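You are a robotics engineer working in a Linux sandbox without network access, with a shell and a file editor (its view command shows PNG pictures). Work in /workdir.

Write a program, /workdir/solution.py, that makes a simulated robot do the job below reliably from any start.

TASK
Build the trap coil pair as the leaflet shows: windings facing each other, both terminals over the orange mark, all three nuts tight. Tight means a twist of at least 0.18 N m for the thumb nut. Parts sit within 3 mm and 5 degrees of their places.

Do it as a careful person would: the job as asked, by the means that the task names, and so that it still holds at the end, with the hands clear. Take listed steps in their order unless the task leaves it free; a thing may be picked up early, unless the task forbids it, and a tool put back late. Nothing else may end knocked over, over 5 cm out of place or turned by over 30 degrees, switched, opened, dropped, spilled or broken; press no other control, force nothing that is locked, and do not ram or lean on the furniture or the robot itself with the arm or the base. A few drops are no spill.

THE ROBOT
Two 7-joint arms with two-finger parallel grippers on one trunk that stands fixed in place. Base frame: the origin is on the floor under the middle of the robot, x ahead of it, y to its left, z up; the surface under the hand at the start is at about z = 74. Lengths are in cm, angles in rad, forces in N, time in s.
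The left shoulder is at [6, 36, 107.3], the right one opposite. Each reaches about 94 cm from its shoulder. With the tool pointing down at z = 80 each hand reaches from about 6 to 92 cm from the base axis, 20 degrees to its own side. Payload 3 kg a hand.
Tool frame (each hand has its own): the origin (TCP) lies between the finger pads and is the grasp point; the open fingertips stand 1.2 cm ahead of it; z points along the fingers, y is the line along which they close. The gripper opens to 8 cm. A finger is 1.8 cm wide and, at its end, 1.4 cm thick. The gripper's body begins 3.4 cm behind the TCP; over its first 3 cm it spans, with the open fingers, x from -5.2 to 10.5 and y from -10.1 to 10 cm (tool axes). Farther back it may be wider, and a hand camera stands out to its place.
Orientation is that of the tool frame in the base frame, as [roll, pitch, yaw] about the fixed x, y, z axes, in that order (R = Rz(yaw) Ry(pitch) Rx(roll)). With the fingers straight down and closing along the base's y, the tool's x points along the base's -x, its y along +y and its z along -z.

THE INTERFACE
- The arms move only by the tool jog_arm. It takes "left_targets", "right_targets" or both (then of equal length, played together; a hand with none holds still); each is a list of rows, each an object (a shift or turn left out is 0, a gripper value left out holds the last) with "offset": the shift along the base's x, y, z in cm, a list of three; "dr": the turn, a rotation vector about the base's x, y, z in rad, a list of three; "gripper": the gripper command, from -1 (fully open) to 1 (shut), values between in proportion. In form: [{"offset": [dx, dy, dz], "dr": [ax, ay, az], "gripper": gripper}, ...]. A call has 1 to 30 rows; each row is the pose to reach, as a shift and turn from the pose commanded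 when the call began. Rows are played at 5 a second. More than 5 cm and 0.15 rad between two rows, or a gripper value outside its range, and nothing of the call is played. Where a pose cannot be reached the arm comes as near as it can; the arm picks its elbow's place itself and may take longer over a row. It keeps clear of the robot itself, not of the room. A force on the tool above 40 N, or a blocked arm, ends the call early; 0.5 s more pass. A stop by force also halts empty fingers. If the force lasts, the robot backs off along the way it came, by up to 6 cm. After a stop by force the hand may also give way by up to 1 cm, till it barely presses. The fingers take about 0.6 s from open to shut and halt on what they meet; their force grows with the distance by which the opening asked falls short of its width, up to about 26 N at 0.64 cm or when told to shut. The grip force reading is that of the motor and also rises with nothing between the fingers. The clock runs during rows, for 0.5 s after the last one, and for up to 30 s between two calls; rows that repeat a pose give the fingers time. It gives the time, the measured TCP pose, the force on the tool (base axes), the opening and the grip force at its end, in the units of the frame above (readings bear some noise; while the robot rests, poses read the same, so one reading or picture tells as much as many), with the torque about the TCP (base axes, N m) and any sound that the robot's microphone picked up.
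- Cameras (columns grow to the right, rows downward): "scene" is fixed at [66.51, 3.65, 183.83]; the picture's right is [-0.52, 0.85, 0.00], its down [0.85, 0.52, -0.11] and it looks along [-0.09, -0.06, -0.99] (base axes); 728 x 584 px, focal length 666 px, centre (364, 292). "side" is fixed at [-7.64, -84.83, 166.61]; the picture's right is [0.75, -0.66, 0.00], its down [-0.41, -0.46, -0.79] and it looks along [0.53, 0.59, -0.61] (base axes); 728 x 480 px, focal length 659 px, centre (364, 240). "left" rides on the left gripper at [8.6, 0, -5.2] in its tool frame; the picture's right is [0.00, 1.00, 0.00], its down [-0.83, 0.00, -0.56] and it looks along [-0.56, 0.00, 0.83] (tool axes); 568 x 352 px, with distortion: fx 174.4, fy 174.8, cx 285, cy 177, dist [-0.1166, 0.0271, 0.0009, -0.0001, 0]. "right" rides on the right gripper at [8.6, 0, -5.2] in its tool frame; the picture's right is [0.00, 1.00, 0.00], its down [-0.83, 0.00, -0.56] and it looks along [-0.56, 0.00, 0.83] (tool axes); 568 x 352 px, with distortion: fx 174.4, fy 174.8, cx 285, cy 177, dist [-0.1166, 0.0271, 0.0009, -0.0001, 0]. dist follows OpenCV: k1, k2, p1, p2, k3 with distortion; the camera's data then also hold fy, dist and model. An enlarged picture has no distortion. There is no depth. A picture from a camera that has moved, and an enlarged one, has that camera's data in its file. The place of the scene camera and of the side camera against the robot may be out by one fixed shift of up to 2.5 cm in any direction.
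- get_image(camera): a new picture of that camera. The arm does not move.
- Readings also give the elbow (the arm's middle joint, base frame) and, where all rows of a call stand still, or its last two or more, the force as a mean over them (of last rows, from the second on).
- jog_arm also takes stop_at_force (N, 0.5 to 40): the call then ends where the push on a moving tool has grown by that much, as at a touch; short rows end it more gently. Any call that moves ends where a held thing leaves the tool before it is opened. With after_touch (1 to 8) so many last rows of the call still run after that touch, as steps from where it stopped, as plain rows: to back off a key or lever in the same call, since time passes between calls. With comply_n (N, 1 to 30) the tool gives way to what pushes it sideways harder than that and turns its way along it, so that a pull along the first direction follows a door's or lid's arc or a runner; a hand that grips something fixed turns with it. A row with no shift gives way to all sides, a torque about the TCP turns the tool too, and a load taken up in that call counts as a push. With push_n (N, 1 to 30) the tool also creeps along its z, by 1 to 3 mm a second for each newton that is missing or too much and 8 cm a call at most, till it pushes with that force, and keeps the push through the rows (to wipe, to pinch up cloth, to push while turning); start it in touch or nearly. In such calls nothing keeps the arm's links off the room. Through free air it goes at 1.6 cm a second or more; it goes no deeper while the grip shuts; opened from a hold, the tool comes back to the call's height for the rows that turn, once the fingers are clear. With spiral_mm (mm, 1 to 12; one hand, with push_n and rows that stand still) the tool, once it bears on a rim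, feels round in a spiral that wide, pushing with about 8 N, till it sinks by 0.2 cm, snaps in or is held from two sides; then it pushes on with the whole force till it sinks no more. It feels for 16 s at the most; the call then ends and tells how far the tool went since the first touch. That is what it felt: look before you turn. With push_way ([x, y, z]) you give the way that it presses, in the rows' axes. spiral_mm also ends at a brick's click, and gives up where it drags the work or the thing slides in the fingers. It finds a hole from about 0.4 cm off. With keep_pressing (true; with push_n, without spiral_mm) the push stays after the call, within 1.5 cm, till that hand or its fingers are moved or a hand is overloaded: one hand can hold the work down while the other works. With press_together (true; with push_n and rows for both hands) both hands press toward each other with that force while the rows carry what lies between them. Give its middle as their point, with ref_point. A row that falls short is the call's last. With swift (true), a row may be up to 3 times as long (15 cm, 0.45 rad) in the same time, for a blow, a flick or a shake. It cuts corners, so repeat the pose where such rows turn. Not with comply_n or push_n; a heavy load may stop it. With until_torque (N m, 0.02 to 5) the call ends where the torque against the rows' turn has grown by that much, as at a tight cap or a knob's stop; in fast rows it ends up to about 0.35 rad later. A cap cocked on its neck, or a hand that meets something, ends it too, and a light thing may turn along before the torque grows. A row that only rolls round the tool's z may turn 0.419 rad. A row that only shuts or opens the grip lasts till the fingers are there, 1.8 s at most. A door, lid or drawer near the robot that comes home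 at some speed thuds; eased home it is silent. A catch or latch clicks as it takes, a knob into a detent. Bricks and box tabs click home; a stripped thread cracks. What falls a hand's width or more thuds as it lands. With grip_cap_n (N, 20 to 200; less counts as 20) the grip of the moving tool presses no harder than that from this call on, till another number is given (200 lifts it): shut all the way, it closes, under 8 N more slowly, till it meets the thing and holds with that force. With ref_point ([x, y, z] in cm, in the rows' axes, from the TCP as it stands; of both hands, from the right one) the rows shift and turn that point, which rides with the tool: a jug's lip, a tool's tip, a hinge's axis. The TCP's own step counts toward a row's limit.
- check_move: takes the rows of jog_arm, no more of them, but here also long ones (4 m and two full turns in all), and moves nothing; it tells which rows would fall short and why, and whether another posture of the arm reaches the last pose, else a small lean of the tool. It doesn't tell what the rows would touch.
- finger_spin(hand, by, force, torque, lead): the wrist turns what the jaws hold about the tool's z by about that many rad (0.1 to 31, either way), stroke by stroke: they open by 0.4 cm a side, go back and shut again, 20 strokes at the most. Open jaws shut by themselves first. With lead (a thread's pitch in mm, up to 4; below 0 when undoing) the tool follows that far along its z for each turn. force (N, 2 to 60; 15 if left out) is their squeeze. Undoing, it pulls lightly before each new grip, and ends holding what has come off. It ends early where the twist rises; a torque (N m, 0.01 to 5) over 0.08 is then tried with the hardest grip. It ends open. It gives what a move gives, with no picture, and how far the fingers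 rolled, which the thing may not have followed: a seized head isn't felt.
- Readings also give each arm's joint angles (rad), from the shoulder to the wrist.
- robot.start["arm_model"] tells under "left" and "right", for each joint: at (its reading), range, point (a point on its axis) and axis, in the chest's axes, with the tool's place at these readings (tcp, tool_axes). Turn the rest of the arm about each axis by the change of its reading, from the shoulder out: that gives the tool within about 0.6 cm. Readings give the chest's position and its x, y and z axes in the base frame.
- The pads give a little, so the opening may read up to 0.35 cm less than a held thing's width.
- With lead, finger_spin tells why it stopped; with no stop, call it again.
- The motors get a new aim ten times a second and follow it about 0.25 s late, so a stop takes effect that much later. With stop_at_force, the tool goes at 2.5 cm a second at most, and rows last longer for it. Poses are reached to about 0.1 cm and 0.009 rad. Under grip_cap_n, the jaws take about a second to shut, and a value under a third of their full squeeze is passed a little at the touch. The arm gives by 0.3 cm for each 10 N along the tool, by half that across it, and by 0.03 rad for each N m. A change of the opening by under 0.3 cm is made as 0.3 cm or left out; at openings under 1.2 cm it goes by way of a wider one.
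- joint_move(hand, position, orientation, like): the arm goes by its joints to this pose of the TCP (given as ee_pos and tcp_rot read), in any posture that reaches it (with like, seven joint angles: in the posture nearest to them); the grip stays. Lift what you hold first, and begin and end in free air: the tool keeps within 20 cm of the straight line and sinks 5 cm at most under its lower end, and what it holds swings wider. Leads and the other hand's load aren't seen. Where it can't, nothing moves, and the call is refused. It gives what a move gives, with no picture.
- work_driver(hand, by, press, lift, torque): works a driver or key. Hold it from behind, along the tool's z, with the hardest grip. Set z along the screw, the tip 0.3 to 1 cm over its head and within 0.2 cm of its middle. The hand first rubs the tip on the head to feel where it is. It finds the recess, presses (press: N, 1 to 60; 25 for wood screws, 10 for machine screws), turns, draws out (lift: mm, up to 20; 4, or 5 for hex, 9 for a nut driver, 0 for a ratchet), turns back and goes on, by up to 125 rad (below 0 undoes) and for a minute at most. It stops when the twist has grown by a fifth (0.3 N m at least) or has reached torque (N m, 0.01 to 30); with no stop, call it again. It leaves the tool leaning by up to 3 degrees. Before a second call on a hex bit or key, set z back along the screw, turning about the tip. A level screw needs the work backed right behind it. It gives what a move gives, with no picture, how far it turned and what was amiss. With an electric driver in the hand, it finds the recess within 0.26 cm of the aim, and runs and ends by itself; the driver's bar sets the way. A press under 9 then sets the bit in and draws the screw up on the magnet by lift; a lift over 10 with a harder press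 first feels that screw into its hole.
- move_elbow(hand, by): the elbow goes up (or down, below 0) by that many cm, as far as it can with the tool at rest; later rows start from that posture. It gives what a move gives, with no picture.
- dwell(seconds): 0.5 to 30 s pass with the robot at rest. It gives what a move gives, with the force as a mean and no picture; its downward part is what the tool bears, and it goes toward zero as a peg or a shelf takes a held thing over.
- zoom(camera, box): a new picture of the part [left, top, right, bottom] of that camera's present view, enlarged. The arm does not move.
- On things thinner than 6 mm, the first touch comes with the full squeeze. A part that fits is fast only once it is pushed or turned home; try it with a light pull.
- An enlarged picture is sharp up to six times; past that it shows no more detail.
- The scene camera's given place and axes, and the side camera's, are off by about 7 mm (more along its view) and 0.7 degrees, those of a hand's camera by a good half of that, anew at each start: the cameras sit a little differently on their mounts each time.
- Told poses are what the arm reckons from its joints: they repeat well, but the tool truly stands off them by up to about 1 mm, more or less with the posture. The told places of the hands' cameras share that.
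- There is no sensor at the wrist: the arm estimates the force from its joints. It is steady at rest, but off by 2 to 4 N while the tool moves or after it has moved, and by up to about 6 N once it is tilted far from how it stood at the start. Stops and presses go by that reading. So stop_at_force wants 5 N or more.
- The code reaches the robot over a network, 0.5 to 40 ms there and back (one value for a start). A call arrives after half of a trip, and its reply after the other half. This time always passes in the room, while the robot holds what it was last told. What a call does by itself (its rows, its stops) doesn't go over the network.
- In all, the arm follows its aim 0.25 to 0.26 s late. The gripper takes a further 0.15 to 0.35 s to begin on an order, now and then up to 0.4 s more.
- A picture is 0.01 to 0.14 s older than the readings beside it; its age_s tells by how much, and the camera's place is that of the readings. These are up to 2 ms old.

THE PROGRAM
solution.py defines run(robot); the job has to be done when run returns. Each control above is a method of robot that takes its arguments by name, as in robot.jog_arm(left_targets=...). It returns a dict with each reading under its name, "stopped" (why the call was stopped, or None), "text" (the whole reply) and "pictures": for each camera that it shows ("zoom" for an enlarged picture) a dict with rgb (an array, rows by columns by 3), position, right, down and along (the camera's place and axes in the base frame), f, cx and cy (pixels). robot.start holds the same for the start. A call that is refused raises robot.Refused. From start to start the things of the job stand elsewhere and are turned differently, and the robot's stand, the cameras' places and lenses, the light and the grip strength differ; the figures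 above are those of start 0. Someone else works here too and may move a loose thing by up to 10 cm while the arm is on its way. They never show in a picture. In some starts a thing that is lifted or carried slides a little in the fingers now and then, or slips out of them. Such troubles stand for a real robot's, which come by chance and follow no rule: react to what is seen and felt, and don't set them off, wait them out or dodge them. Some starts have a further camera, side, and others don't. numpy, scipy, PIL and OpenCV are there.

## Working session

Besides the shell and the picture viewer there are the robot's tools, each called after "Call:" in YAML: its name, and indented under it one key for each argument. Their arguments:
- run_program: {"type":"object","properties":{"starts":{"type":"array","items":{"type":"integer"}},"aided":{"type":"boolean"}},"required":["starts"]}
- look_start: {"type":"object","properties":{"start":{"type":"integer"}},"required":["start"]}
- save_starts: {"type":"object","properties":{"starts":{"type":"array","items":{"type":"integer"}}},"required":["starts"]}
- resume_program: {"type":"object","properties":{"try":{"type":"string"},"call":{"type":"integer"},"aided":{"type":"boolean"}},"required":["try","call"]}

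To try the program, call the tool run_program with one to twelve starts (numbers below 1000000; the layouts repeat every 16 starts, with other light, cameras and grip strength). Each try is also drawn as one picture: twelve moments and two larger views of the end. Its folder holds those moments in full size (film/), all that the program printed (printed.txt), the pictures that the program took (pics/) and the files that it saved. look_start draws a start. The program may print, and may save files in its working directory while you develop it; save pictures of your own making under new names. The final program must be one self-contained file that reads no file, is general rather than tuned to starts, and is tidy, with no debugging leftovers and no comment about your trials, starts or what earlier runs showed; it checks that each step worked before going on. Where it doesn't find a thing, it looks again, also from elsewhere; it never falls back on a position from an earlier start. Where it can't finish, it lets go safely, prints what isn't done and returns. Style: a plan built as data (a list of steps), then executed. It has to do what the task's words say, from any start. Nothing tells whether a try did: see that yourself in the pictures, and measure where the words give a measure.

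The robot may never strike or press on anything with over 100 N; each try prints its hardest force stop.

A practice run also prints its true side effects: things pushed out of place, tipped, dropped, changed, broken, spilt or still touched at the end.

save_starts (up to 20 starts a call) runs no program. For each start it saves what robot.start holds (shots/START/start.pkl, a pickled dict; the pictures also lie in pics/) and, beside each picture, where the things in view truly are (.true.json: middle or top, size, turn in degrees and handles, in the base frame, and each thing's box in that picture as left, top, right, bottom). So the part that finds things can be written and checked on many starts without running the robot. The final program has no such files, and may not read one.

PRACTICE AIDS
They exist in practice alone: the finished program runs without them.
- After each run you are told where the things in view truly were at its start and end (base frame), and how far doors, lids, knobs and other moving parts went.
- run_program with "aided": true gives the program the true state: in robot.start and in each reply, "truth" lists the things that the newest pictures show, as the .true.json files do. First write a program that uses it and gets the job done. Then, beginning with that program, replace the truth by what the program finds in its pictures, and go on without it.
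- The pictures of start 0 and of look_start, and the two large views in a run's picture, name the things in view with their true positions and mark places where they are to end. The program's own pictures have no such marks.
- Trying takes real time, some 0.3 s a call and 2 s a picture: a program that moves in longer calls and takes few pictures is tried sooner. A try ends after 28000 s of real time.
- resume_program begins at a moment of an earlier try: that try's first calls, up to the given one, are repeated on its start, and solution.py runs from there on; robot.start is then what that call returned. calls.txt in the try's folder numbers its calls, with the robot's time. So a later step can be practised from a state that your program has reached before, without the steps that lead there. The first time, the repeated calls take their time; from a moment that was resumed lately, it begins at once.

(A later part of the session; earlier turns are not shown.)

```bash
cd /workdir && cat parts/00_head.py parts/10_shapes.py
```

```text
"""Build the trap coil pair: lower coil, cell, three spacers, upper coil, three nuts.

Parts are found by fitting their known shapes to the camera pictures. Lengths are in cm,
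angles in rad, forces in N; a pose is a 4 x 4 matrix in the robot's base frame.
"""
import functools
import itertools
from collections import namedtuple
from dataclasses import dataclass

import cv2
import numpy as np
from scipy.spatial import ConvexHull, cKDTree
from scipy.spatial.transform import Rotation

TABLE = 74.0
UP = np.array([0.0, 0.0, 1.0])
DEG = np.pi / 180


# ---------------------------------------------------------------- poses

def pose(origin=(0, 0, 0), rotvec=(0, 0, 0)):
    T = np.eye(4)
    T[:3, :3] = cv2.Rodrigues(np.array(rotvec, float))[0]
    T[:3, 3] = origin
    return T


def shift(x=0.0, y=0.0, z=0.0):
    return pose((x, y, z))


def turn(x=0.0, y=0.0, z=0.0):
    return pose(rotvec=(x, y, z))


def inv(T):
    return np.linalg.inv(T)


def apply(T, points):
    return np.asarray(points, float) @ T[:3, :3].T + T[:3, 3]


def rotvec(T):
    return Rotation.from_matrix(T[:3, :3]).as_rotvec()


def wrap(angle):
    return (angle + np.pi) % (2 * np.pi) - np.pi


def unit(v):
    return v / np.maximum(np.linalg.norm(v, axis=-1, keepdims=True), 1e-9)


def around(radius, angles):
    return radius * np.stack([np.cos(angles), np.sin(angles)], -1)


def apart(A, B):
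    """Level distance between the origins of two poses."""
    return float(np.hypot(*(A[:2, 3] - B[:2, 3])))


def turned_by(A, B):
    """Angle of the turn between two poses."""
    return float(np.linalg.norm(rotvec(A @ inv(B))))


def between(a, b):
    """Angle between two directions."""
    return float(np.arccos(np.clip(unit(a) @ unit(b), -1, 1)))


# ---------------------------------------------------------------- shapes

def rectangle(x0, x1, y0, y1):
    return [(x0, y0), (x1, y0), (x1, y1), (x0, y1)]


def square(half):
    return rectangle(-half, half, -half, half)


def trace(outline, step):
    """Points and tangents along a circle (x, y, radius) or a polygon."""
    if np.ndim(outline) == 1:
        count = max(12, int(2 * np.pi * outline[2] / step))
        angles = np.arange(count) * 2 * np.pi / count
        return outline[:2] + around(outline[2], angles), around(1, angles + np.pi / 2)
    points, tangents = [], []
    for a, b in zip(outline, np.roll(outline, -1, 0)):
        count = max(1, round(np.linalg.norm(b - a) / step))
        points.append(a + (b - a) * (np.arange(count)[:, None] + 0.5) / count)
        tangents.append(np.tile(unit(b - a), (count, 1)))
    return np.vstack(points), np.vstack(tangents)


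def at_height(xy, z):
    return np.column_stack([xy, np.full(len(xy), float(z))])


def circle_span(start, way, circle, radius):
    """Where rays enter and leave an endless upright cylinder."""
    p, d = start[:, :2] - circle[:2], way[:, :2]
    a, b = (d * d).sum(1) + 1e-12, (p * d).sum(1)
    square_root = b * b - a * ((p * p).sum(1) - radius ** 2)
    root = np.where(square_root > 0, np.sqrt(np.abs(square_root)), -np.inf)
    return (-b - root) / a, (-b + root) / a


class Prism:
    """A circle or convex polygon drawn out from z0 to z1, with round holes through it.

    `edges` names those that show in pictures: bottom, top and sides.
    """

    def __init__(self, outline, z0, z1, colour=None, holes=(), edges="bts", step=0.6):
        self.z0, self.z1, self.colour, self.edges = z0, z1, colour, edges
        self.outline = np.array(outline, float)
        self.holes = [np.array(hole, float) for hole in holes]
        self.round = self.outline.ndim == 1
        self.planes = np.array([[0, 0, 1, -z1], [0, 0, -1, z0]], float)
        if not self.round:
            hull = ConvexHull(self.outline)
            self.outline = self.outline[hull.vertices]
            self.planes = np.vstack([self.planes, np.insert(hull.equations, 2, 0, 1)])
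        rims = [trace(line, step / 6) for line in [self.outline] + self.holes]
        self.rim, self.rim_way = (np.vstack(part) for part in zip(*rims))
        wall = np.vstack([trace(line, step)[0] for line in [self.outline] + self.holes])
        face = np.array(list(itertools.product(*(
            np.linspace(a, b, int((b - a) / step) + 4) for a, b in zip(wall.min(0), wall.max(0))))))
        face = face[self.flat_distance(face) < -0.1]
        levels = np.linspace(z0, z1, int((z1 - z0) / step) + 3)
        self.skin = np.vstack([at_height(face, z0), at_height(face, z1)]
                              + [at_height(wall, z) for z in levels[1:-1]])
        self.cloud = np.vstack([self.skin, at_height(wall, z0), at_height(wall, z1)])

    def flat_distance(self, xy):
        if self.round:
            distance = np.hypot(*(xy - self.outline[:2]).T) - self.outline[2]
        else:
            distance = (xy @ self.planes[2:, :2].T + self.planes[2:, 3]).max(1)
        for hole in self.holes:
            distance = np.maximum(distance, hole[2] - np.hypot(*(xy - hole[:2]).T))
        return distance

    def distance(self, points):
        flat = self.flat_distance(points[:, :2])
        tall = np.maximum(self.z0 - points[:, 2], points[:, 2] - self.z1)
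        return np.hypot(np.maximum(flat, 0), np.maximum(tall, 0)) + np.minimum(np.maximum(flat, tall), 0)

    def hides(self, points, eye, grow):
        way = eye - points
        slope = way @ self.planes[:, :3].T + 1e-12
        cut = (grow - points @ self.planes[:, :3].T - self.planes[:, 3]) / slope
        enter, leave = np.where(slope < 0, cut, 0).max(1), np.where(slope > 0, cut, 1).min(1)
        if self.round:
            a, b = circle_span(points, way, self.outline, self.outline[2] + grow)
            enter, leave = np.maximum(enter, a), np.minimum(leave, b)
        hit = leave > enter
        for hole in self.holes:
            a, b = circle_span(points, way, hole, hole[2] - grow)
            hit &= (a > enter) | (b < leave)
        return hit

    def contour(self, eye):
        """Points and tangents of the edges, with the sides as they stand out for this eye."""
        lines = [(at_height(self.rim, z), at_height(self.rim_way, 0))
                 for z, letter in ((self.z0, "b"), (self.z1, "t")) if letter in self.edges]
        feet = self.outline if len(self.outline) == 4 else []
        if self.round:
            towards = eye[:2] - self.outline[:2]
            spread = np.arccos(min(1, self.outline[2] / max(np.hypot(*towards), 1e-6)))
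            feet = self.outline[:2] + around(
                self.outline[2], np.arctan2(towards[1], towards[0]) + np.array([-spread, spread]))
        levels = np.arange(self.z0 + 0.1, self.z1 - 0.05, 0.1)
        if "s" in self.edges:
            lines += [(np.column_stack([np.tile(foot, (len(levels), 1)), levels]),
                       np.tile(UP, (len(levels), 1))) for foot in feet]
        return lines


class Shape:
    """A rigid body made of prisms and other shapes, each given alone or as (piece, pose)."""

    def __init__(self, *pieces):
        self.pieces = []
        for piece in pieces:
            piece, T = piece if isinstance(piece, tuple) else (piece, np.eye(4))
            inner = piece.pieces if isinstance(piece, Shape) else [(piece, np.eye(4), None)]
            self.pieces += [(prism, T @ L, inv(T @ L)) for prism, L, _ in inner]
        self.cloud = np.vstack([apply(T, prism.cloud) for prism, T, _ in self.pieces])
        self.middle = (self.cloud.min(0) + self.cloud.max(0)) / 2
        self.radius = float(np.linalg.norm(self.cloud - self.middle, axis=1).max())

    def distance(self, points):
        return np.min([prism.distance(apply(back, points)) for prism, _, back in self.pieces], 0)

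    def hides(self, points, eye, grow=-0.03):
        return np.any([prism.hides(apply(back, points), apply(back, eye), grow)
                       for prism, _, back in self.pieces], 0)

    def contour(self, eye):
        lines = [(apply(T, points), ways @ T[:3, :3].T) for prism, T, back in self.pieces
                 for points, ways in prism.contour(apply(back, eye))]
        points, ways = (np.vstack(part) for part in zip(*lines))
        seen = ~self.hides(points, eye)
        return points[seen], ways[seen]

    def skin(self, eye):
        """The visible surface, as {colour: points}."""
        patches = {}
        for prism, T, _ in self.pieces:
            if prism.colour:
                patches.setdefault(prism.colour, []).append(apply(T, prism.skin))
        patches = {colour: np.vstack(points) for colour, points in patches.items()}
        return {colour: points[~self.hides(points, eye)] for colour, points in patches.items()}


# Base and coil have their origin under the middle of the stud circle, with mark and terminal at -y.
STUD_ANGLES = np.array([90, 210, 330]) * DEG
STUDS = around(6.2, STUD_ANGLES)
PLATE_TOP, POCKET_FLOOR, STUD_TOP = 1.5, 0.9, 10.3
FLANGE, COIL_HEIGHT, BORE = 0.5, 1.8, 2.5
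SPACER_HEIGHT, CELL_HEIGHT, NUT_HEIGHT = 6.2, 5.6, 1.4
STACK_TOP = PLATE_TOP + 2 * FLANGE + SPACER_HEIGHT
STAND_TOP, PEGS = 0.8, (-4.8, 0.0, 4.8)

STUD = Shape(Prism((0, 0, 0.31), PLATE_TOP, STUD_TOP - 0.3, "brass", edges="s", step=0.4),
             Prism((0, 0, 0.17), STUD_TOP - 0.3, STUD_TOP, edges="t", step=0.3))
BASE = Shape(
    Prism([(x, y) for x, ys in ((7.3, (-7, 8)), (8, (-6.3, 7.3))) for x in (x, -x) for y in ys],
          0, PLATE_TOP, "pale", step=1.0),
    Prism(square(1.65), PLATE_TOP, PLATE_TOP, edges="t"),
    Prism(rectangle(-2, 2, -7, -6.4), PLATE_TOP, PLATE_TOP + 0.01, "red", edges="t"),
    *((STUD, shift(*stud)) for stud in STUDS))
COIL_OUTLINE = np.vstack([stud + around(1.0, angle + np.arange(-2, 3) * 30 * DEG)
                          for stud, angle in zip(STUDS, STUD_ANGLES)]
                         + [around(5.2, np.arange(24) * 15 * DEG), [(-1.2, -6.2), (1.2, -6.2)]])
COIL = Shape(
    Prism(COIL_OUTLINE, 0, FLANGE, "lime", [(0, 0, BORE)] + [(*stud, 0.34) for stud in STUDS]),
    Prism((0, 0, 4.79), FLANGE, COIL_HEIGHT - 0.1, "red", [(0, 0, 2.8)]),
    Prism((0, 0, 2.8), FLANGE, COIL_HEIGHT, None, [(0, 0, BORE)], edges="t"),
    Prism(rectangle(-1, 1, -6.1, -5.2), FLANGE, 1.5, "red"),
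    Prism(rectangle(-1, 1, -6.1, -5.2), -0.01, 0, "red", edges="b"))
TURNED_COIL = Shape((COIL, shift(z=COIL_HEIGHT) @ turn(y=np.pi)))
CELL = Shape(Prism(square(1.5), 0, 1.0, "glass"), Prism((0, 0, 0.8), 1.0, 1.4, edges=""),
             Prism(square(1.2), 1.4, CELL_HEIGHT, "glass"))
SPACER = Shape(Prism((0, 0, 0.79), 0, SPACER_HEIGHT, "pale", step=0.4))
NUT = Shape(Prism((0, 0, 0.85), 0, 0.5, "brass", [(0, 0, 0.33)], step=0.4),
            Prism((0, 0, 1.27), 0.5, NUT_HEIGHT, "brass", [(0, 0, 0.33)], step=0.4))
STAND = Shape(Prism(rectangle(-6.8, 6.8, -1.8, 1.8), 0, STAND_TOP, "dark"),
              *(Prism((x, 0, 0.25), STAND_TOP, 2.2, edges="") for x in PEGS))
# The leaflet has its origin at the middle of its lower edge and leans back along +x.
LEANING = pose((0, 0, 0.2), (0, -54 * DEG, 0))
LEAFLET = Shape((Prism(rectangle(0, 32.5, -21, 21), -0.3, 0, "pale", edges="t", step=1.5), LEANING))
LEAFLET_FOOT = Shape(
    *((Prism(rectangle(0.3, 4, *ys), -0.3, 0, "pale", step=0.9), LEANING) for ys in ((-21, -16), (16, 21))),
    *((Prism(rectangle(0.3, 4, *ys), -0.3, 0, "mat", step=0.9), LEANING) for ys in ((-24, -21), (21, 24))),
    Prism(rectangle(-2.5, -0.3, -21, 21), -0.1, 0, "mat", step=3.0))


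def slab(x, y, z):
    return Prism(rectangle(*x, *y), *z, edges="", step=2.0)


# The bench's shelf and the instruments beyond its tape, from the near right corner of its top.
FIXTURES = Shape(slab((50.5, 75), (-3, 110), (35, 39)), slab((27, 52), (69, 110), (0, 11)),
                 slab((52, 75), (66, 110), (0, 30)))


def fingers(opening):
    """Both fingers in the tool frame, each drawn in the y-z plane."""
    half = opening / 2
    pad = [(half, 1.2), (half + 1.35, 1.2), (half + 1.35, -0.6), (half, -0.6)]
    shank = [(half + 0.8, -0.6), (half + 1.4, -0.6), (half + 2.5, -2.3),
             (half + 2.5, -3.5), (half + 1.0, -3.5), (half + 1.0, -2.2)]
    across = pose(rotvec=unit(np.ones(3)) * 120 * DEG)
    return Shape(*((Prism(outline, -width, width, edges="", step=0.9), turn(z=side) @ across)
                   for outline, width in ((pad, 0.9), (shank, 1.05)) for side in (0, np.pi)))


PALM = Shape(slab((-1.7, 1.7), (-10.1, 10.1), (-5.0, -3.4)),
             Prism([(x, y) for w, h in ((2.0, 10.1), (2.7, 2.5)) for x in (w, -w) for y in (h, -h)],
                   -7.6, -4.4, edges="", step=2.0),
             Prism([(x, y) for w, h in ((2.2, 10.4), (3.2, 3.0)) for x in (w, -w) for y in (h, -h)],
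                   -12.6, -7.6, edges="", step=2.0))
HAND = Shape(PALM,
             slab((-5.3, -2.6), (-1.7, 1.7), (-8.7, -4.6)),
             (slab((-1.5, 1.5), (-1.6, 1.6), (-1.4, 1.4)), pose((9.5, 0, -6.8), (0, -34 * DEG, 0))),
             (slab((-3.8, 3.8), (-0.7, 0.7), (-0.7, 0.7)), pose((5.8, 0, -8.5), (0, -23 * DEG, 0))),
             Prism((0, 0, 9.5), -16.0, -11.5, edges="", step=3.0),
             Prism((0, 0, 5.5), -29.5, -16.0, edges="", step=3.0))
WRIST = Shape(Prism((0, 0, 6.0), -12.0, 12.0, edges="", step=3.0))
```

```bash
cd /workdir && cat parts/20_vision.py parts/30_kinds.py
```

```text
# ---------------------------------------------------------------- fitting shapes to pictures

def chroma(rgb):
    """log(R/G), log(B/G) and log G."""
    light = np.log(cv2.GaussianBlur(rgb.astype(np.float32), (0, 0), 0.7) + 6)
    return np.dstack([light[..., 0] - light[..., 1], light[..., 2] - light[..., 1], light[..., 1]])


def mat_colour(rgb):
    """The chroma of the green bench mat, which serves as a camera's white balance."""
    values = chroma(rgb)[::2, ::2].reshape(-1, 3)
    values = values[(values[:, 0] < -0.04) & (values[:, 1] < -0.08) & (values[:, 2] > 3.6)]
    mat = np.median(values, 0)
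    for _ in range(4):
        mat = np.median(values[np.hypot(*(values[:, :2] - mat[:2]).T) < 0.08], 0)
    return mat


def gradients(light):
    smooth = cv2.GaussianBlur(light, (0, 0), 0.7)
    return (cv2.Sobel(smooth, cv2.CV_32F, 1, 0, scale=0.125),
            cv2.Sobel(smooth, cv2.CV_32F, 0, 1, scale=0.125))


def sample(image, uv):
    uv = np.asarray(uv, np.float32)
    grid = uv if uv.ndim == 3 else uv[:, None]
    values = cv2.remap(image, grid[..., 0], grid[..., 1], cv2.INTER_LINEAR)
    return values if uv.ndim == 3 else values[:, 0]


# The shares of a shape's edges and colours that a picture bears out, and the share of it in sight.
Fit = namedtuple("Fit", "pose edges colour seen")
NO_FIT = Fit(None, 0.0, 0.0, 0.0)


def merit(fit):
    return fit.edges * (0.4 + 0.6 * fit.colour)


def camera_pose(picture):
    axes = np.column_stack([picture["right"], picture["down"], picture["along"]])
    return pose(picture["position"], Rotation.from_matrix(axes).as_rotvec())


class View:
    """One picture without distortion, with its camera's pose and what blocks its sight."""

    def __init__(self, picture, mount, mat, blockers=()):
        self.rgb, self.f, self.mat, self.blockers = picture["rgb"], picture["f"], mat, list(blockers)
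        self.centre = np.array([picture["cx"], picture["cy"]]) - 0.5
        self.size = np.array(self.rgb.shape[1::-1])
        self.told = camera_pose(picture)
        self.camera = self.told @ mount
        self.light = np.log(self.rgb.astype(np.float32) + 25)
        self.gx, self.gy = gradients(self.light)
        self.noise = max(0.004, float(np.percentile(np.sqrt((self.gx ** 2 + self.gy ** 2).sum(2)), 35)))
        self.colours, self.way_maps = self.classify(), {}

    def classify(self):
        red, blue, bright = np.moveaxis(chroma(self.rgb) - self.mat - (0.21, 0.11, 0), 2, 0)
        hue, depth = np.degrees(np.arctan2(-blue, red)) % 360, np.hypot(red, blue)
        lilac = (hue > 235) & (depth < 0.4)
        masks = dict(red=(hue > 15) & (hue < 59) & (depth > 0.27),
                     brass=(hue > 58) & (hue < 92) & (depth > 0.38),
                     lime=(hue > 105) & (hue < 145) & (depth > 0.33),
                     mat=(hue > 132) & (hue < 180) & (depth > 0.15) & (depth < 0.34),
                     pale=((depth < 0.15) | (hue < 100) & (depth < 0.25)) & (bright > -0.5),
                     glass=((depth < 0.17) | lilac) & (bright > -0.6),
                     dark=((depth < 0.2) | lilac) & (bright < -0.05))
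        return {name: mask.astype(np.float32) for name, mask in masks.items()}

    @property
    def eye(self):
        return self.camera[:3, 3]

    def project(self, points):
        local = (points - self.eye) @ self.camera[:3, :3]
        return self.f * local[..., :2] / np.maximum(local[..., 2:], 1e-3) + self.centre

    def pixels_per_cm(self, point):
        return self.f / max(1.0, (point - self.eye) @ self.camera[:3, 2])

    def shows(self, points, others=()):
        """Which points lie in the picture, hidden neither by the hand nor by `others`."""
        uv = self.project(points)
        seen = ((uv > 3) & (uv < self.size - 4)).all(1)
        points = points + 0.2 * unit(self.eye - points)  # what a thing merely touches does not hide it
        for shape, T in self.blockers + list(others):
            back = inv(T)
            seen[seen] = ~shape.hides(apply(back, points[seen]), apply(back, self.eye), 0.06)
        return seen

    def share_shown(self, shape, T, others=()):
        return float(self.shows(apply(T, shape.cloud[::len(shape.cloud) // 300 + 1]), others).mean())

    def contour(self, shape, T, others, spacing):
        """Visible edge points and tangents in the shape's frame, about `spacing` pixels apart."""
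        points, ways = shape.contour(apply(inv(T), self.eye))
        cells = np.column_stack([self.project(apply(T, points)) // spacing, points // 0.45])
        keep = np.unique(cells, axis=0, return_index=True)[1]
        keep = keep[self.shows(apply(T, points[keep]), others)]
        return points[keep], ways[keep]

    def normals(self, points, ways):
        along = unit(self.project(points + 0.01 * ways) - self.project(points))
        return along[..., ::-1] * (1, -1)

    def way_map(self, level):
        """Direction of the edges (as a doubled angle) in the picture shrunk by 1.3 ** level."""
        if level not in self.way_maps:
            size = tuple(np.round(self.size / 1.3 ** level).astype(int).tolist())
            gx, gy = gradients(cv2.resize(self.light, size, interpolation=cv2.INTER_AREA))
            xx, yy, xy = (gx * gx).sum(2), (gy * gy).sum(2), (gx * gy).sum(2)
            weight = xx + yy + max(0.025, 2 * self.noise / 1.3 ** level) ** 2
            self.way_maps[level] = np.dstack([(xx - yy) / weight, 2 * xy / weight]), size / self.size
        return self.way_maps[level]

    def edge_offsets(self, points, ways, reach):
        """For each edge point: its normal, the pixels along that to the picture's edge, and a weight."""
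        normal = self.normals(points, ways)
        steps = np.arange(-np.ceil(2 * reach) - 1, np.ceil(2 * reach) + 2) / 2
        uv = self.project(points)[:, None] + normal[:, None] * steps[:, None]
        gx, gy = sample(self.gx, uv), sample(self.gy, uv)
        nx, ny = normal[:, 0, None, None], normal[:, 1, None, None]
        across = np.linalg.norm(gx * nx + gy * ny, axis=2)
        along = np.linalg.norm(gy * nx - gx * ny, axis=2)
        left, mid, right = across[:, :-2], across[:, 1:-1], across[:, 2:]
        peak = (mid >= left) & (mid > right) & (mid > 2.2 * self.noise) & (along[:, 1:-1] < 0.6 * mid)
        strength = peak * mid / (mid + 0.04)
        best = np.arange(len(mid)), (strength * np.exp(-(steps[1:-1] / reach) ** 2)).argmax(1)
        bend = np.minimum(left[best] - 2 * mid[best] + right[best], -1e-6)
        offset = steps[1:-1][best[1]] + np.clip(0.25 * (left[best] - right[best]) / bend, -0.3, 0.3)
        return normal, offset, strength[best]

    def slopes(self, points, normal, frame):
        """Pixels that edge points move along their normals per small shift and turn in `frame`."""
        local = (points - self.eye) @ self.camera[:3, :3]
        depth = local[:, 2:]
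        pull = np.hstack([normal, -(normal * local[:, :2]).sum(1, keepdims=True) / depth])
        pull = self.f / depth * pull @ self.camera[:3, :3].T
        return np.hstack([pull @ frame[:3, :3], np.cross(points - frame[:3, 3], pull) @ frame[:3, :3]])

    def judge(self, shape, T, others=()):
        points, ways = self.contour(shape, T, others, 4)
        if len(points) < 12:
            return NO_FIT
        slack = max(1.0, 0.04 * self.pixels_per_cm(apply(T, shape.middle)))
        _, offset, strength = self.edge_offsets(apply(T, points), ways @ T[:3, :3].T, slack + 0.5)
        shares = []
        for colour, skin in shape.skin(apply(inv(T), self.eye)).items():
            skin = apply(T, skin)
            skin = skin[self.shows(skin, others)]
            if len(skin) > 3:
                shares.append(sample(self.colours[colour], self.project(skin)).mean())
        return Fit(T, float(np.mean((strength > 0) & (np.abs(offset) < slack))),
                   float(np.mean(shares)) if shares else 0.0, self.share_shown(shape, T, others))

    def search(self, shape, T, frame, span, others, count):
        """The best poses on a grid within +-span (x, y, z, roll, pitch, yaw in `frame`), and its step."""
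        middle = apply(T, shape.middle)
        lever = shape.radius * 0.8 + np.linalg.norm(middle - frame[:3, 3])
        extent = span * np.repeat([1, lever], 3)
        step = max(0.08, 1.2 / self.pixels_per_cm(middle))
        while np.prod(2 * np.round(extent / step) + 1) > 12000:
            step *= 1.1
        way_map, scale = self.way_map(
            max(0, round(np.log(step * self.pixels_per_cm(middle) / 1.2) / np.log(1.3))))
        points, ways = self.contour(shape, T, others, 3 / scale[0])
        if len(points) < 12:
            return [], step
        thin = slice(None, None, len(points) // 200 + 1)
        local = inv(frame) @ T
        points, ways = apply(local, points[thin]), ways[thin] @ local[:3, :3].T
        axes = [np.linspace(-s, s, 2 * round(e / step) + 1) * (round(e / step) > 0)
                for s, e in zip(span, extent)]
        shifts, turns = (np.array(list(itertools.product(*half))) for half in (axes[:3], axes[3:]))
        scores = []
        for R in frame[:3, :3] @ Rotation.from_rotvec(turns).as_matrix():
            turned = points @ R.T + frame[:3, 3]
            nx, ny = self.normals(turned, ways @ R.T).T
            uv = self.project(turned + (shifts @ frame[:3, :3].T)[:, None])
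            found = sample(way_map, (uv + 0.5) * scale - 0.5)
            scores.append((found[..., 0] * (nx * nx - ny * ny) + found[..., 1] * 2 * nx * ny).mean(1))
        scores = np.concatenate(scores)
        moves = np.hstack([np.tile(shifts, (len(turns), 1)), np.repeat(turns, len(shifts), 0)])
        best, top = [], scores.max()
        while len(best) < count and scores.max() > 0.7 * top > 0:
            move = moves[scores.argmax()]
            best.append(frame @ pose(move[:3], move[3:]) @ local)
            scores[np.linalg.norm((moves - move) * np.repeat([1, lever], 3), axis=1) < 2.5 * step] = -1
        return best, step

    def refine(self, shape, T, frame, span, others, reach):
        """Slide and turn a shape, as far as `span` frees it, until its edges lie on the picture's."""
        free, total = span > 0, np.zeros(6)
        reach = max(2.0, reach * self.pixels_per_cm(apply(T, shape.middle)))
        for k, reach in enumerate(np.geomspace(reach, max(1.5, reach / 3), 7)):
            if k % 4 == 0:
                points, ways = self.contour(shape, T, others, 4)
                if len(points) < 12:
                    break
            world = apply(T, points)
            normal, offset, strength = self.edge_offsets(world, ways @ T[:3, :3].T, reach)
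            slopes, move = self.slopes(world, normal, frame)[:, free], np.zeros(6)
            stiffness = 4 / span[free] ** 2
            for _ in range(3):
                weight = strength / (1 + ((offset - slopes @ move[free]) / (0.35 * reach)) ** 2)
                move[free] = np.linalg.solve(slopes.T * weight @ slopes + np.diag(stiffness),
                                             slopes.T * weight @ offset - stiffness * total[free])
            total += move
            T = frame @ pose(move[:3], move[3:]) @ inv(frame) @ T
        return T

    def fit(self, shape, T, span, others=(), loose=0.0, frame=None, count=3):
        """The best fit of a shape near T: `span` is searched, `loose` may give while refining.

        Both are about the shape's middle, in the base's axes, unless a frame is given.
        """
        frame = pose(apply(T, shape.middle)) if frame is None else frame
        span = np.array(span, float)
        starts, step = self.search(shape, T, frame, span, others, count)
        fits = [self.judge(shape, self.refine(shape, S, frame, np.maximum(span, loose), others, 1.3 * step),
                           others) for S in starts]
        return max(fits, key=merit, default=NO_FIT)

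    def level_map(self, image, xs, ys, offset):
        """An image's values at the points (x, y, 0) + offset of an even grid."""
        grid = np.column_stack([(0, ys[1] - ys[0], 0), (xs[1] - xs[0], 0, 0),
                                (xs[0], ys[0], 0) + offset - self.eye])
        lens = np.array([[self.f, 0, self.centre[0]], [0, self.f, self.centre[1]], [0, 0, 1]])
        return cv2.warpPerspective(image, lens @ self.camera[:3, :3].T @ grid, (len(ys), len(xs)),
                                   flags=cv2.WARP_INVERSE_MAP | cv2.INTER_LINEAR)

    def uncovered(self, others):
        """A mask of the pixels that neither the hand nor `others` cover."""
        mask = np.ones(self.rgb.shape[:2], np.float32)
        for shape, T in self.blockers + list(others):
            for prism, L, _ in shape.pieces:
                uv = np.clip(self.project(apply(T @ L, prism.cloud)), -9999, 9999)
                cv2.fillConvexPoly(mask, cv2.convexHull(np.round(uv).astype(np.int32)), 0)
        return mask

    def spots(self, shape, poses, xs, ys, others, count):
        """Where on the bench a shape, in one of these poses, has its colours stand out in the picture."""
        uncovered, size = self.uncovered(others), min(shape.radius, 8)
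        eye, width = self.eye - (xs.mean(), ys.mean(), TABLE), int(3 * size / (xs[1] - xs[0])) | 1
        scores = []
        for T in poses:
            maps = []
            for colour, points in shape.skin(apply(inv(T), eye)).items():
                mask = self.colours[colour] * uncovered
                points = points[np.unique(points // (size / 6), axis=0, return_index=True)[1]]
                maps += [self.level_map(mask, xs, ys, point + TABLE * UP) for point in apply(T, points)]
            share = np.mean(maps, 0)
            scores.append(share - 0.7 * cv2.blur(share, (width, width)))
        score, which, found = np.max(scores, 0), np.argmax(scores, 0), []
        while len(found) < count and score.max() > 0.12:
            i, j = np.unravel_index(score.argmax(), score.shape)
            found.append(shift(xs[i], ys[j], TABLE) @ poses[which[i, j]])
            score[np.hypot(xs[:, None] - xs[i], ys - ys[j]) < min(shape.radius + 1, 4)] = 0
        return found

    def bench_corner(self):
        """The near right corner of the mat as a pose, or None where the picture lacks an edge."""
        xs, ys = np.arange(20, 90, 0.25), np.arange(-65, 45, 0.25)
        shown, mat = (self.level_map(image, xs, ys, TABLE * UP)
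                      for image in (self.uncovered(()), self.colours["mat"] * self.uncovered(())))
        corner = []
        for axis, values in ((1, xs), (0, ys)):
            area, lines = mat.sum(axis), shown.sum(axis)
            rise = np.convolve(area, [1] * 6 + [-1] * 6, "same")
            rise[np.convolve(lines < 0.5 * np.roll(lines, -8), np.ones(12), "same") > 0] = 0
            first = np.flatnonzero(rise > max(150, 0.5 * rise.max()))
            if not len(first) or area[:first[0] - 6].max(initial=0) > 0.3 * area.max():
                return None
            corner.append(values[first[0] + rise[first[0]:first[0] + 12].argmax()])
        return shift(*corner, TABLE)


def on_bench(T):
    return pose((*T[:2, 3], TABLE), (0, 0, np.arctan2(T[1, 0], T[0, 0])))


def fit_mount(views, poses, shape):
    """The mount of a camera under which a shape on the bench fits all its views, and the shape's pose.

    `poses` are where the shape seems to be in each view alone.
    """
    terms = np.vstack([np.hstack([-view.told[:3, :3], np.eye(3)[:, :2]]) for view in views])
    gaps = np.concatenate([T[:3, 3] - TABLE * UP for T in poses])
    *offset, x, y = np.linalg.lstsq(terms, gaps, rcond=None)[0]
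    mount, T = pose(offset), shift(x, y, TABLE) @ pose(rotvec=rotvec(on_bench(poses[0])))
    stiffness, total = 1 / np.array([0.6] * 3 + [0.008] * 3 + [1, 1, 0.1]) ** 2, np.zeros(9)
    for reach in (7, 5, 4, 3, 2.5, 2, 1.5, 1.5):
        rows, offsets, strengths = [], [], []
        frame = pose(T[:3, 3])
        for view in views:
            view.camera = view.told @ mount
            points, ways = view.contour(shape, T, (), 4)
            world = apply(T, points)
            normal, offset, strength = view.edge_offsets(world, ways @ T[:3, :3].T, reach)
            rows.append(np.hstack([-view.slopes(world, normal, view.camera),
                                   view.slopes(world, normal, frame)[:, [0, 1, 5]]]))
            offsets.append(offset)
            strengths.append(strength)
        slopes, offset, strength = np.vstack(rows), np.concatenate(offsets), np.concatenate(strengths)
        move = np.zeros(9)
        for _ in range(3):
            weight = 0.1 * strength / (1 + ((offset - slopes @ move) / (0.35 * reach)) ** 2)
            move = np.linalg.solve(slopes.T * weight @ slopes + np.diag(stiffness),
                                   slopes.T * weight @ offset - stiffness * total)
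        total += move
        mount = mount @ pose(move[:3], move[3:6])
        T = frame @ pose((*move[6:8], 0), (0, 0, move[8])) @ inv(frame) @ T
    for view in views:
        view.camera = view.told @ mount
    return mount, T


# ---------------------------------------------------------------- the things of the job

class Trouble(Exception):
    """A step did not go as planned."""


# One way to lie on the bench. Searches try the pose at `yaws` and let it turn by `play`;
# a part let go within `slack` of the pose tips into it by itself. All three are in degrees.
Rest = namedtuple("Rest", "pose yaws play slack", defaults=(np.eye(4), (0,), 0, 0))
# Where to pinch a part: the point between the pads, the line along which they close, their opening.
Pinch = namedtuple("Pinch", "point closing width")


def grounded(shape, T):
    """A shape's pose turned as T is, with its middle over the origin and its lowest point on the ground."""
    return shift(*-apply(T, shape.middle)[:2], -apply(T, shape.cloud)[:, 2].min()) @ T


def lying(shape, tilt=90):
    return Rest(grounded(shape, turn(y=tilt * DEG)), range(0, 360, 15), 12)


def axial(count):
    return [turn(z=2 * np.pi * k / count) for k in range(count)]


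def end_over_end(length):
    return shift(z=length) @ turn(y=np.pi)


def ring_pinches(radius, height, width, angles):
    return [Pinch((*around(radius, angle * DEG), height), (*around(1, angle * DEG), 0), width)
            for angle in angles]


def rod_pinches(length, width):
    """Across the top, across the middle, and from end to end."""
    return [Pinch((0, 0, length - 0.7), (0, 1, 0), width), Pinch((0, 0, length / 2), (0, 1, 0), width),
            Pinch((0, 0, length / 2), (0, 0, 1), length)]


@dataclass(frozen=True, eq=False)
class Kind:
    name: str
    shape: Shape
    rests: list  # the one from which it is mounted comes first
    count: int = 1
    sign: Shape = None  # the piece to look for by its colours, if not the whole shape
    symmetries: tuple = (np.eye(4),)
    pinches: tuple = ()
    floor: float = 0.25  # how far the fingertips stay above the part's foot
    entry: float = STUD_TOP  # height of its foot over the base's when it meets what guides it


BASE_KIND = Kind("base", BASE, [Rest(play=180)])
STAND_KIND = Kind("spacer stand", STAND, [Rest(yaws=range(0, 180, 10), play=10)])
LEAFLET_KIND = Kind("leaflet", LEAFLET, [Rest(yaws=range(-32, 33, 4), play=4)], sign=LEAFLET_FOOT)
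LOWER_COIL = Kind("lower coil", COIL, [Rest(play=180)], floor=FLANGE + 0.12,
                  pinches=ring_pinches(3.6, 1.2, 2.53, range(-64, 245, 4)))
UPPER_COIL = Kind("upper coil", TURNED_COIL, [Rest(play=180)], entry=STUD_TOP - COIL_HEIGHT + FLANGE,
                  pinches=ring_pinches(3.75, 1.3, 2.83, (30, 150)))
CELL_KIND = Kind("cell", CELL, [Rest(play=45), lying(CELL, 93.7)], symmetries=axial(4),
                 pinches=rod_pinches(CELL_HEIGHT, 2.37), entry=PLATE_TOP)
SPACER_KIND = Kind("spacer", SPACER, [Rest(), lying(SPACER)], 3, floor=0.15,
                   symmetries=axial(24) + [S @ end_over_end(SPACER_HEIGHT) for S in axial(24)],
                   pinches=rod_pinches(SPACER_HEIGHT, 1.52))
NUT_KIND = Kind("nut", NUT, [Rest(slack=27), Rest(lying(NUT).pose, play=180, slack=17),
                             Rest(end_over_end(NUT_HEIGHT))], 3, floor=0.18,
                symmetries=axial(24), pinches=[Pinch((0, 0, 0.95), (0, 1, 0), 2.5)])
COILS = [UPPER_COIL, LOWER_COIL]
KINDS = [LEAFLET_KIND, BASE_KIND, UPPER_COIL, LOWER_COIL, STAND_KIND, SPACER_KIND, NUT_KIND, CELL_KIND]


@dataclass(eq=False)
class Thing:
    kind: Kind
    pose: np.ndarray
    shape: Shape
    doubted: bool = False  # a hand's camera missed it, so it has to be found anew

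    @property
    def body(self):
        return self.shape, self.pose

    @property
    def shows_yaw(self):
        return abs(self.pose[2, 2]) < 0.5 or self.kind.rests[0].play > 0

    def look_alikes(self):
        """The other ways to lie that could pass for this one from afar, each as (pose, play)."""
        foot = shift(*apply(self.pose, self.shape.middle)[:2], apply(self.pose, self.shape.cloud)[:, 2].min())
        return [(foot @ rest.pose, rest.play * DEG) for rest in self.kind.rests
                if len(rest.yaws) == 1 and abs(rest.pose[2, 2] - self.pose[2, 2]) > 0.5]


@dataclass(eq=False)
class Hold:
    kind: Kind
    pose: np.ndarray  # of the part, in the tool frame
    width: float
    seen: np.ndarray = None  # that pose as the hand's camera makes it out
```

```bash
cd /workdir && cat parts/40_robot.py parts/50_bench.py
```

```text
# ---------------------------------------------------------------- arms and cameras

DOWN = turn(x=np.pi)
REACH, ROLL_RANGE = 71.3, 150 * DEG
ROW_SHIFT, ROW_TURN = 4.0, 0.135
HOME_JOINTS = [-0.16, -0.52, -0.27, 2.65, -0.16, 1.0, -0.31]


def raised(T, height):
    return shift(z=height) @ T


def lean_of(T):
    return between(T[:3, 2], -UP)


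def tool_pose(coordinates):
    x, y, z, lean_x, lean_y, yaw = coordinates
    return pose((x, y, z), (lean_x, lean_y, 0)) @ turn(z=yaw) @ DOWN


@functools.lru_cache(maxsize=None)
def fingers_at(millimetres):
    return fingers(millimetres / 10)


class Arm:
    def __init__(self, robot, side):
        self.robot, self.side, self.sign = robot, side, 1 if side == "left" else -1
        self.shoulder = np.add(robot.start["chest position"], robot.start["arm_model"][side]["point"][0])
        self.home = tool_pose((40, 52 * self.sign, TABLE + 30, 0, 0, np.pi))
        self.hold = None
        self.read(robot.start)

    def read(self, reply):
        angles = reply[f"{self.side}_tcp_rot"]
        self.tool = pose(reply[f"{self.side}_ee_pos"], Rotation.from_euler("xyz", angles).as_rotvec())
        self.opening, self.joints = reply[f"{self.side}_opening"], reply[f"{self.side}_joint angles"]
        self.stopped = reply["stopped"] or ""
        if self.hold and ("left the tool" in self.stopped or self.opening < 0.5 * self.hold.width):
            name, self.hold = self.hold.kind.name, None
            raise Trouble(f"the {name} slipped out of the {self.side} hand")

    def middle_yaw(self, T):
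        """The tool's yaw at which the wrist's roll is in the middle of its range."""
        out = T[:3, 3] - 20.7 * T[:3, 2] - self.shoulder
        return np.arctan2(out[1], out[0]) + np.pi - self.sign * np.pi / 4

    def coordinates(self, T):
        """Place, lean and yaw of a tool pose; straight lines in these keep the wrist within its range."""
        x, z = T[:3, 0], T[:3, 2]
        lean = unit(np.array([z[1], -z[0]])) * lean_of(T)
        level = x[:2] + z[:2] * x[2] / (1 - z[2] + 1e-9)
        middle = self.middle_yaw(T)
        return np.array([*T[:3, 3], *lean, middle + wrap(np.arctan2(level[1], level[0]) - middle)])

    def wrist(self, T):
        """The pose of the wrist's hinge, with z along its axis."""
        way, W = T[:3, 2], np.eye(4)
        out = T[:3, 3] - 20.7 * way - self.shoulder
        ahead = unit(out - (out @ way) * way)
        W[:3] = np.column_stack([ahead, way, np.cross(ahead, way), self.shoulder + out - 8.8 * ahead])
        return W

    def stretch(self, T):
        return np.linalg.norm(self.wrist(T)[:3, 3] - self.shoulder)

    def overreaches(self, T):
        return not 24 < self.stretch(T) < REACH + 0.3

    def strain(self, T):
        """How awkward a tool pose is for this arm; infinite where it is out of reach."""
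        lean = lean_of(T)
        if lean > 56 * DEG or not 26 < (stretch := self.stretch(T)) < REACH:
            return np.inf
        roll = abs(self.coordinates(T)[5] - self.middle_yaw(T)) / (ROLL_RANGE - 0.4 * lean)
        if roll > 1:
            return np.inf
        across = max(0, -self.sign * T[1, 3] - 5) / 12
        return (max(0, stretch - 62) / 9) ** 2 + roll ** 4 + (lean / (22 * DEG)) ** 2 + across ** 2

    def targets(self, poses):
        """Rows for these poses; their turns count on past half a circle."""
        rows, last = [], np.zeros(3)
        for T in poses:
            way = rotvec(T @ inv(self.tool))
            last = min(way, way - 2 * np.pi * unit(way), key=lambda way: np.linalg.norm(way - last))
            rows.append(dict(offset=(T[:3, 3] - self.tool[:3, 3]).tolist(), dr=last.tolist()))
        return rows

    def reaches(self, *poses):
        """The robot's own word on whether it can go through these poses, one after the other."""
        points = [self.coordinates(T) for T in (self.tool, *poses)]
        rows = self.targets(tool_pose(point) for a, b in zip(points, points[1:])
                            for point in np.linspace(a, b, 7)[1:])
        return "fall short" not in self.robot.check_move(**{f"{self.side}_targets": rows})["text"]

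    def jog(self, rows, **options):
        self.read(self.robot.jog_arm(**{f"{self.side}_targets": rows}, **options))

    def glide(self, T, step, **options):
        """Play a straight line in tool coordinates, easing in and out, until it ends or is stopped."""
        for _ in range(5):
            here = self.coordinates(self.tool)
            way = self.coordinates(T) - here
            count = max(np.linalg.norm(way[:3]) / step, (np.hypot(*way[3:5]) + abs(way[5])) / ROW_TURN, 0.1)
            calls = np.ceil(count / 21)
            shares = np.cumsum([0.3, 0.7] + [1] * max(0, int(np.ceil(count / calls)) - 2) + [0.7, 0.3, 0])
            self.jog(self.targets(tool_pose(here + way / calls * share) for share in shares / shares[-1]),
                     **options)
            if self.stopped or calls == 1:
                return

    def move(self, T, step=ROW_SHIFT, **options):
        """Go straight to a pose, `step` cm in a row."""
        for _ in range(2):
            self.glide(T, step, **options)
            if self.stopped:
                raise Trouble(f"the {self.side} arm was stopped: {self.stopped}")
            if np.linalg.norm(self.tool[:3, 3] - T[:3, 3]) < 0.5 and turned_by(self.tool, T) < 0.04:
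                return
        raise Trouble(f"the {self.side} arm did not reach its pose")

    def feel_down(self, height, force, step=0.4, **options):
        """Lower the tool to a height at most, and tell whether a touch stopped it."""
        self.glide(raised(self.tool, height - self.tool[2, 3]), step, stop_at_force=force, **options)
        return bool(self.stopped)

    def settle(self, T, tip=(0, 0, 0)):
        """Correct the pose until the point `tip` of the tool frame is where T puts it."""
        for _ in range(3):
            if np.hypot(*(apply(T, tip) - apply(self.tool, tip))[:2]) < 0.04 and turned_by(self.tool, T) < 0.006:
                break
            self.jog(self.targets([T, T]))

    def straighten(self):
        """With the hand at home, undo the drift of the elbow, which would bring joints to their limits."""
        if np.abs(np.subtract(self.joints, HOME_JOINTS)).max() > 0.2:
            self.read(self.robot.joint_move(hand=self.side, position=self.home[:3, 3].tolist(),
                                            orientation=[np.pi, 0, np.pi], like=HOME_JOINTS))

    def set_opening(self, width):
        self.jog([dict(gripper=float(np.clip(1 - width / 4, -1, 1)))] * 2)

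    def fingers(self, opening=None):
        return fingers_at(round(10 * (self.opening if opening is None else opening)))

    def bodies(self, T, opening=None, hold=None):
        """What moves with the tool, as a list of (shape, pose)."""
        load = [(hold.kind.shape, T @ hold.pose)] if hold else []
        return [(HAND, T), (WRIST, self.wrist(T)), (self.fingers(opening), T)] + load

    def load(self):
        return self.bodies(self.tool, hold=self.hold)[3:]


class Camera:
    def __init__(self, robot, name, arm=None):
        self.robot, self.name, self.arm = robot, name, arm
        self.lens = robot.start["pictures"][name]
        self.size = np.array(self.lens["rgb"].shape[1::-1], float)
        self.mat = mat_colour(self.lens["rgb"])
        self.seat = inv(arm.tool) @ camera_pose(self.lens) if arm else camera_pose(self.lens)
        self.mount = np.eye(4)  # the true camera in the frame of the told one

    def box(self, points, margin):
        """The part of the picture that holds these points and `margin` cm round them."""
        lens, size = self.lens, self.size
        local = apply(inv((self.arm.tool @ self.seat if self.arm else self.seat) @ self.mount), points)
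        local[:, 2] = np.maximum(local[:, 2], 2.0)
        matrix = np.array([[lens["f"], 0, lens["cx"]], [0, lens.get("fy", lens["f"]), lens["cy"]], [0, 0, 1]])
        uv = cv2.projectPoints(local, np.zeros(3), np.zeros(3), matrix,
                               np.array(lens.get("dist", np.zeros(5)), float))[0][:, 0]
        scale = lens["f"] / local[:, 2].mean()
        low, high = np.clip(uv.min(0) - margin * scale, 0, size), np.clip(uv.max(0) + margin * scale, 0, size)
        half = size / 2 * np.clip(((high - low) / size).max(), max(1 / 5, scale / 50), 1)
        middle = np.clip((low + high) / 2, half, size - half)
        return [*(middle - half), *(middle + half)]

    def view(self, shape=None, T=None, margin=2.0):
        """A new picture: of everything in sight, or enlarged on a shape."""
        box = [0, 0, *self.size] if shape is None else self.box(apply(T, shape.cloud), margin)
        picture = self.robot.zoom(camera=self.name, box=[float(edge) for edge in box])["pictures"]["zoom"]
        if not self.arm:
            return View(picture, self.mount, self.mat)
        self.arm.tool = camera_pose(picture) @ inv(self.seat)  # the arm creeps on a little after a move
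        return View(picture, self.mount, self.mat, [(self.arm.fingers(), self.arm.tool), (PALM, self.arm.tool)])


# ---------------------------------------------------------------- what stands where, and ways past it

LEVEL = TABLE + 12.0  # fingertips and loads travel at this height, over the tallest part
LEANS = np.array([0] + [way * lean for lean in (10, 17, 24, 31, 39, 46, 51) for way in (1, -1)]) * DEG
PAD = 0.9  # half the side of a finger's pad
AMPLE, SNUG = 1.5, 0.9  # the gaps wished for: to things at large, and to the thing worked on


class Bench:
    """The things on the bench, as far as the cameras have shown them."""

    def __init__(self, corner=None, things=()):
        self.corner, self.things = corner, list(things)
        self.seated = {}  # name of a seat: (kind, pose in the base's frame)

    def of(self, kind):
        return [thing for thing in self.things if thing.kind is kind]

    @property
    def base(self):
        return self.of(BASE_KIND)[0]

    def missing(self, kind):
        return kind.count - len(self.of(kind)) - sum(seated is kind for seated, _ in self.seated.values())

    def assembly(self, but=None):
        """The shape of the base with the parts on it."""
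        return Shape(BASE, *((kind.shape, T) for name, (kind, T) in self.seated.items() if name != but))

    def seat(self, name, kind, T):
        self.seated[name] = kind, T
        self.base.shape = self.assembly()

    def bodies(self, *without):
        return [(FIXTURES, self.corner)] + [thing.body for thing in self.things if thing not in without]

    def without(self, *parts):
        return Bench(self.corner, [thing for thing in self.things if thing not in parts])

    def lies_on_base(self, part):
        return self.base.shape.distance(apply(inv(self.base.pose) @ part.pose, part.shape.cloud)).min() < 0.3

    def has_room(self, shape, T):
        """Whether a shape at this pose stays out of the things already known."""
        points = apply(T, shape.cloud[::len(shape.cloud) // 200 + 1])
        return all((other.distance(apply(inv(P), points)) < -0.25).mean() < 0.1 for other, P in self.bodies())

    def free_spots(self):
        """Up to three places on the mat with room all round, the best first."""
        spots = self.corner[:2, 3] + list(itertools.product(range(9, 34, 2), range(11, 56, 2)))
        taken = np.vstack([apply(T, shape.cloud[::5]) for shape, T in self.bodies()])
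        room = cKDTree(taken[taken[:, 2] < LEVEL, :2]).query(spots)[0]
        worth, found = np.minimum(room, 15) - 0.1 * np.hypot(*(spots - (52, 0)).T), []
        while len(found) < 3 and (not found or worth.max() > 7):
            found.append(spots[worth.argmax()])
            worth[np.hypot(*(spots - found[-1]).T) < 14] = -np.inf
        return [shift(*spot, TABLE) for spot in found]


class Obstacles:
    def __init__(self, bodies):
        self.large = [(shape, inv(T)) for shape, T in bodies if shape.radius > 15]
        self.small = [apply(T, shape.cloud) for shape, T in bodies if shape.radius <= 15]

    def gaps(self, bodies):
        """The distance from each obstacle to the nearest of these bodies, up to a little over AMPLE."""
        gaps = np.full(len(self.large) + len(self.small), AMPLE + 0.5)
        for shape, T in bodies:
            cloud, back = apply(T, shape.cloud), inv(T)
            low, high = cloud.min(0) - AMPLE, cloud.max(0) + AMPLE
            near = [points[((points > low) & (points < high)).all(1)] for points in self.small]
            gaps = np.minimum(gaps, [large.distance(apply(L, cloud)).min() for large, L in self.large]
                              + [shape.distance(apply(back, points)).min() if len(points) else np.inf
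                                 for points in near])
        return gaps


def lowest(bodies):
    return min(apply(T, shape.cloud)[:, 2].min() for shape, T in bodies)


def at_level(arm, T, hold=None):
    """The pose straight above T from which hand and load clear everything loose."""
    return raised(T, max(0.0, LEVEL - lowest(arm.bodies(T, hold=hold))))


class Site:
    """What stands round a place where a hand is to go down; `worked` is measured on the spot."""

    def __init__(self, bench, *worked):
        self.worked = Obstacles([thing.body for thing in worked])
        self.others = Obstacles(bench.bodies(*worked))

    def cost(self, arm, T, opening, hold=None):
        """How tight the way straight up from T is; infinite where it is blocked."""
        hand, wrist, tips = (lowest([body]) - TABLE for body in arm.bodies(T, opening))
        top = at_level(arm, T, hold)
        if min(hand, wrist) < 0.4 or tips < 0.05 or np.isinf(arm.strain(top)):
            return np.inf
        rise, worst = top[2, 3] - T[2, 3], 0.0
        for height in [h for h in (0, 1.5, 3, 5, 7.5) if h < rise] + [rise]:
            bodies = arm.bodies(raised(T, height), opening)
            close, wide = self.worked.gaps(bodies), self.others.gaps(bodies)
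            if close.min(initial=1) < 0.12 or wide.min() < 0.4:
                return np.inf
            lacks = np.concatenate([1.5 * (SNUG - close), AMPLE - wide, [AMPLE - min(hand, wrist)]])
            worst = max(worst, (np.maximum(0, lacks) ** 2).sum())
        return 3 * worst


class Target:
    """Where a part is to go: a list of (cost, pose) that would do, and the site round them."""

    def __init__(self, site, places, lean=np.pi):
        self.site, self.places, self.lean = site, places, lean

    def best(self, arm, hold, limit=np.inf):
        """The cheapest of the places for a part held like this, as (cost, pose or None)."""
        goals, best = [place @ inv(hold.pose) for _, place in self.places], (limit, None)
        for cost, k in sorted((cost + arm.strain(goals[k]), k) for k, (cost, _) in enumerate(self.places)):
            if cost >= best[0]:
                break
            if lean_of(goals[k]) < self.lean:
                cost += self.site.cost(arm, goals[k], hold.width + 1.1, hold)
                if cost < best[0] and arm.reaches(at_level(arm, goals[k], hold), goals[k]):
                    best = cost, self.places[k][1]
        return best if best[1] is not None else (np.inf, None)


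def seat_target(bench, kind, seat):
    places = [(0.0, bench.base.pose @ seat @ S) for S in kind.symmetries]
    return Target(Site(bench, bench.base), places, lean=33 * DEG)


def bench_target(bench, kind, rest, onward=lambda place: 0.0):
    """A target for letting a part come to a rest on a free spot; `onward` prices what follows from there."""
    tilts = {-rest.slack * DEG, 0.0, rest.slack * DEG}
    poses = [(abs(tilt), grounded(kind.shape, turn(y=tilt) @ rest.pose @ S))
             for tilt in tilts for S in kind.symmetries]
    frames = [spot @ S for spot in bench.free_spots() for S in axial(8)]
    costs = [onward(frame @ rest.pose) for frame in frames]
    return Target(Site(bench), [(cost + 10 * tilt, frame @ T) for cost, frame in zip(costs, frames)
                                for tilt, T in poses if np.isfinite(cost)])


def grasps(part):
    """The tool poses in which the fingers can hold a part as it lies, each with its hold."""
    kind, foot, found = part.kind, lowest([part.body]), {}
    for way, S, pinch in itertools.product((1, -1), kind.symmetries, kind.pinches):
        P = part.pose @ S
        point, closing = apply(P, pinch.point), way * P[:3, :3] @ pinch.closing
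        upright = pose(point) @ turn(z=np.arctan2(closing[0], -closing[1])) @ DOWN
        if abs(closing[2]) < 0.13 and point[2] > apply(P, kind.shape.middle)[2] - 1:
            found.setdefault(style_of(upright), (upright, P, pinch.width))
    for (upright, P, width), lean in itertools.product(found.values(), LEANS):
        sine, cosine = abs(np.sin(lean)), np.cos(lean)
        lift = max(0.0, foot + kind.floor + PAD * (sine + cosine) - upright[2, 3])
        if lift * max(sine, cosine) < PAD - 0.1:
            T = raised(upright, lift) @ turn(y=lean) @ shift(z=PAD - 1.2)
            yield T, Hold(kind, inv(T) @ P, width)


def style_of(T):
    return tuple(np.round(T[:3].ravel() + 0.013, 1))


Move = namedtuple("Move", "cost arm part grasp hold")


def pick_site(bench, part):
    return Site(bench, part, bench.base) if bench.lies_on_base(part) else Site(bench, part)


def best_move(bench, arms, part, target):
    """Which hand takes a part in which way, so that it can also put it on the target."""
    options = sorted((Move(arm.strain(T), arm, part, T, hold) for T, hold in grasps(part) for arm in arms),
                     key=lambda move: move.cost)
    site, best, onward = pick_site(bench, part), Move(np.inf, *[None] * 4), {}
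    for cost, arm, _, T, hold in options:
        if cost >= best.cost:
            break
        style = arm, style_of(hold.pose)
        if style not in onward:
            onward[style] = target.best(arm, hold, best.cost - cost)
        cost, place = cost + onward[style][0], onward[style][1]
        if cost < best.cost:
            cost += site.cost(arm, T, hold.width + 1.5, hold)
        if cost < best.cost:
            top, goal = at_level(arm, T, hold), place @ inv(hold.pose)
            if arm.reaches(top, T, top, at_level(arm, goal, hold), goal):
                best = Move(cost, arm, part, T, hold)
    return best


def leg_gap(arm, A, B, obstacles):
    """The least gap along the straight way between two poses; below zero where it leaves the arm's reach."""
    a, b = arm.coordinates(A), arm.coordinates(B)
    count = int(max(np.linalg.norm((b - a)[:3]) / 2.5, np.linalg.norm((b - a)[3:]) / 0.2)) + 2
    gap = np.inf
    for k, T in enumerate(map(tool_pose, np.linspace(a, b, count))):
        if 0 < k < count - 1 and arm.overreaches(T):
            return -1.0
        gap = min(gap, obstacles.gaps(arm.bodies(T, hold=arm.hold)).min())
        if gap < 0:
            break
    return gap


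def route(arm, goal, obstacles):
    """Poses that lead up from where the tool is and over everything to the level above a goal."""
    start, end = (at_level(arm, T, arm.hold) for T in (arm.tool, goal))
    needed = min(1.0, *(0.9 * obstacles.gaps(arm.bodies(T, hold=arm.hold)).min() for T in (start, end)))
    for back, forth, lift in sorted(itertools.product((0, 7, 15), (0, 7, 15), (0, 4)), key=sum):
        poses = [start, shift(-back, 0, lift) @ start, shift(-forth, 0, lift) @ end, end]
        if all(leg_gap(arm, A, B, obstacles) >= needed for A, B in zip(poses, poses[1:])):
            return [B for A, B in zip([arm.tool] + poses, poses) if not np.allclose(A, B, atol=0.02)]
    raise Trouble(f"there is no free way for the {arm.side} hand")
```

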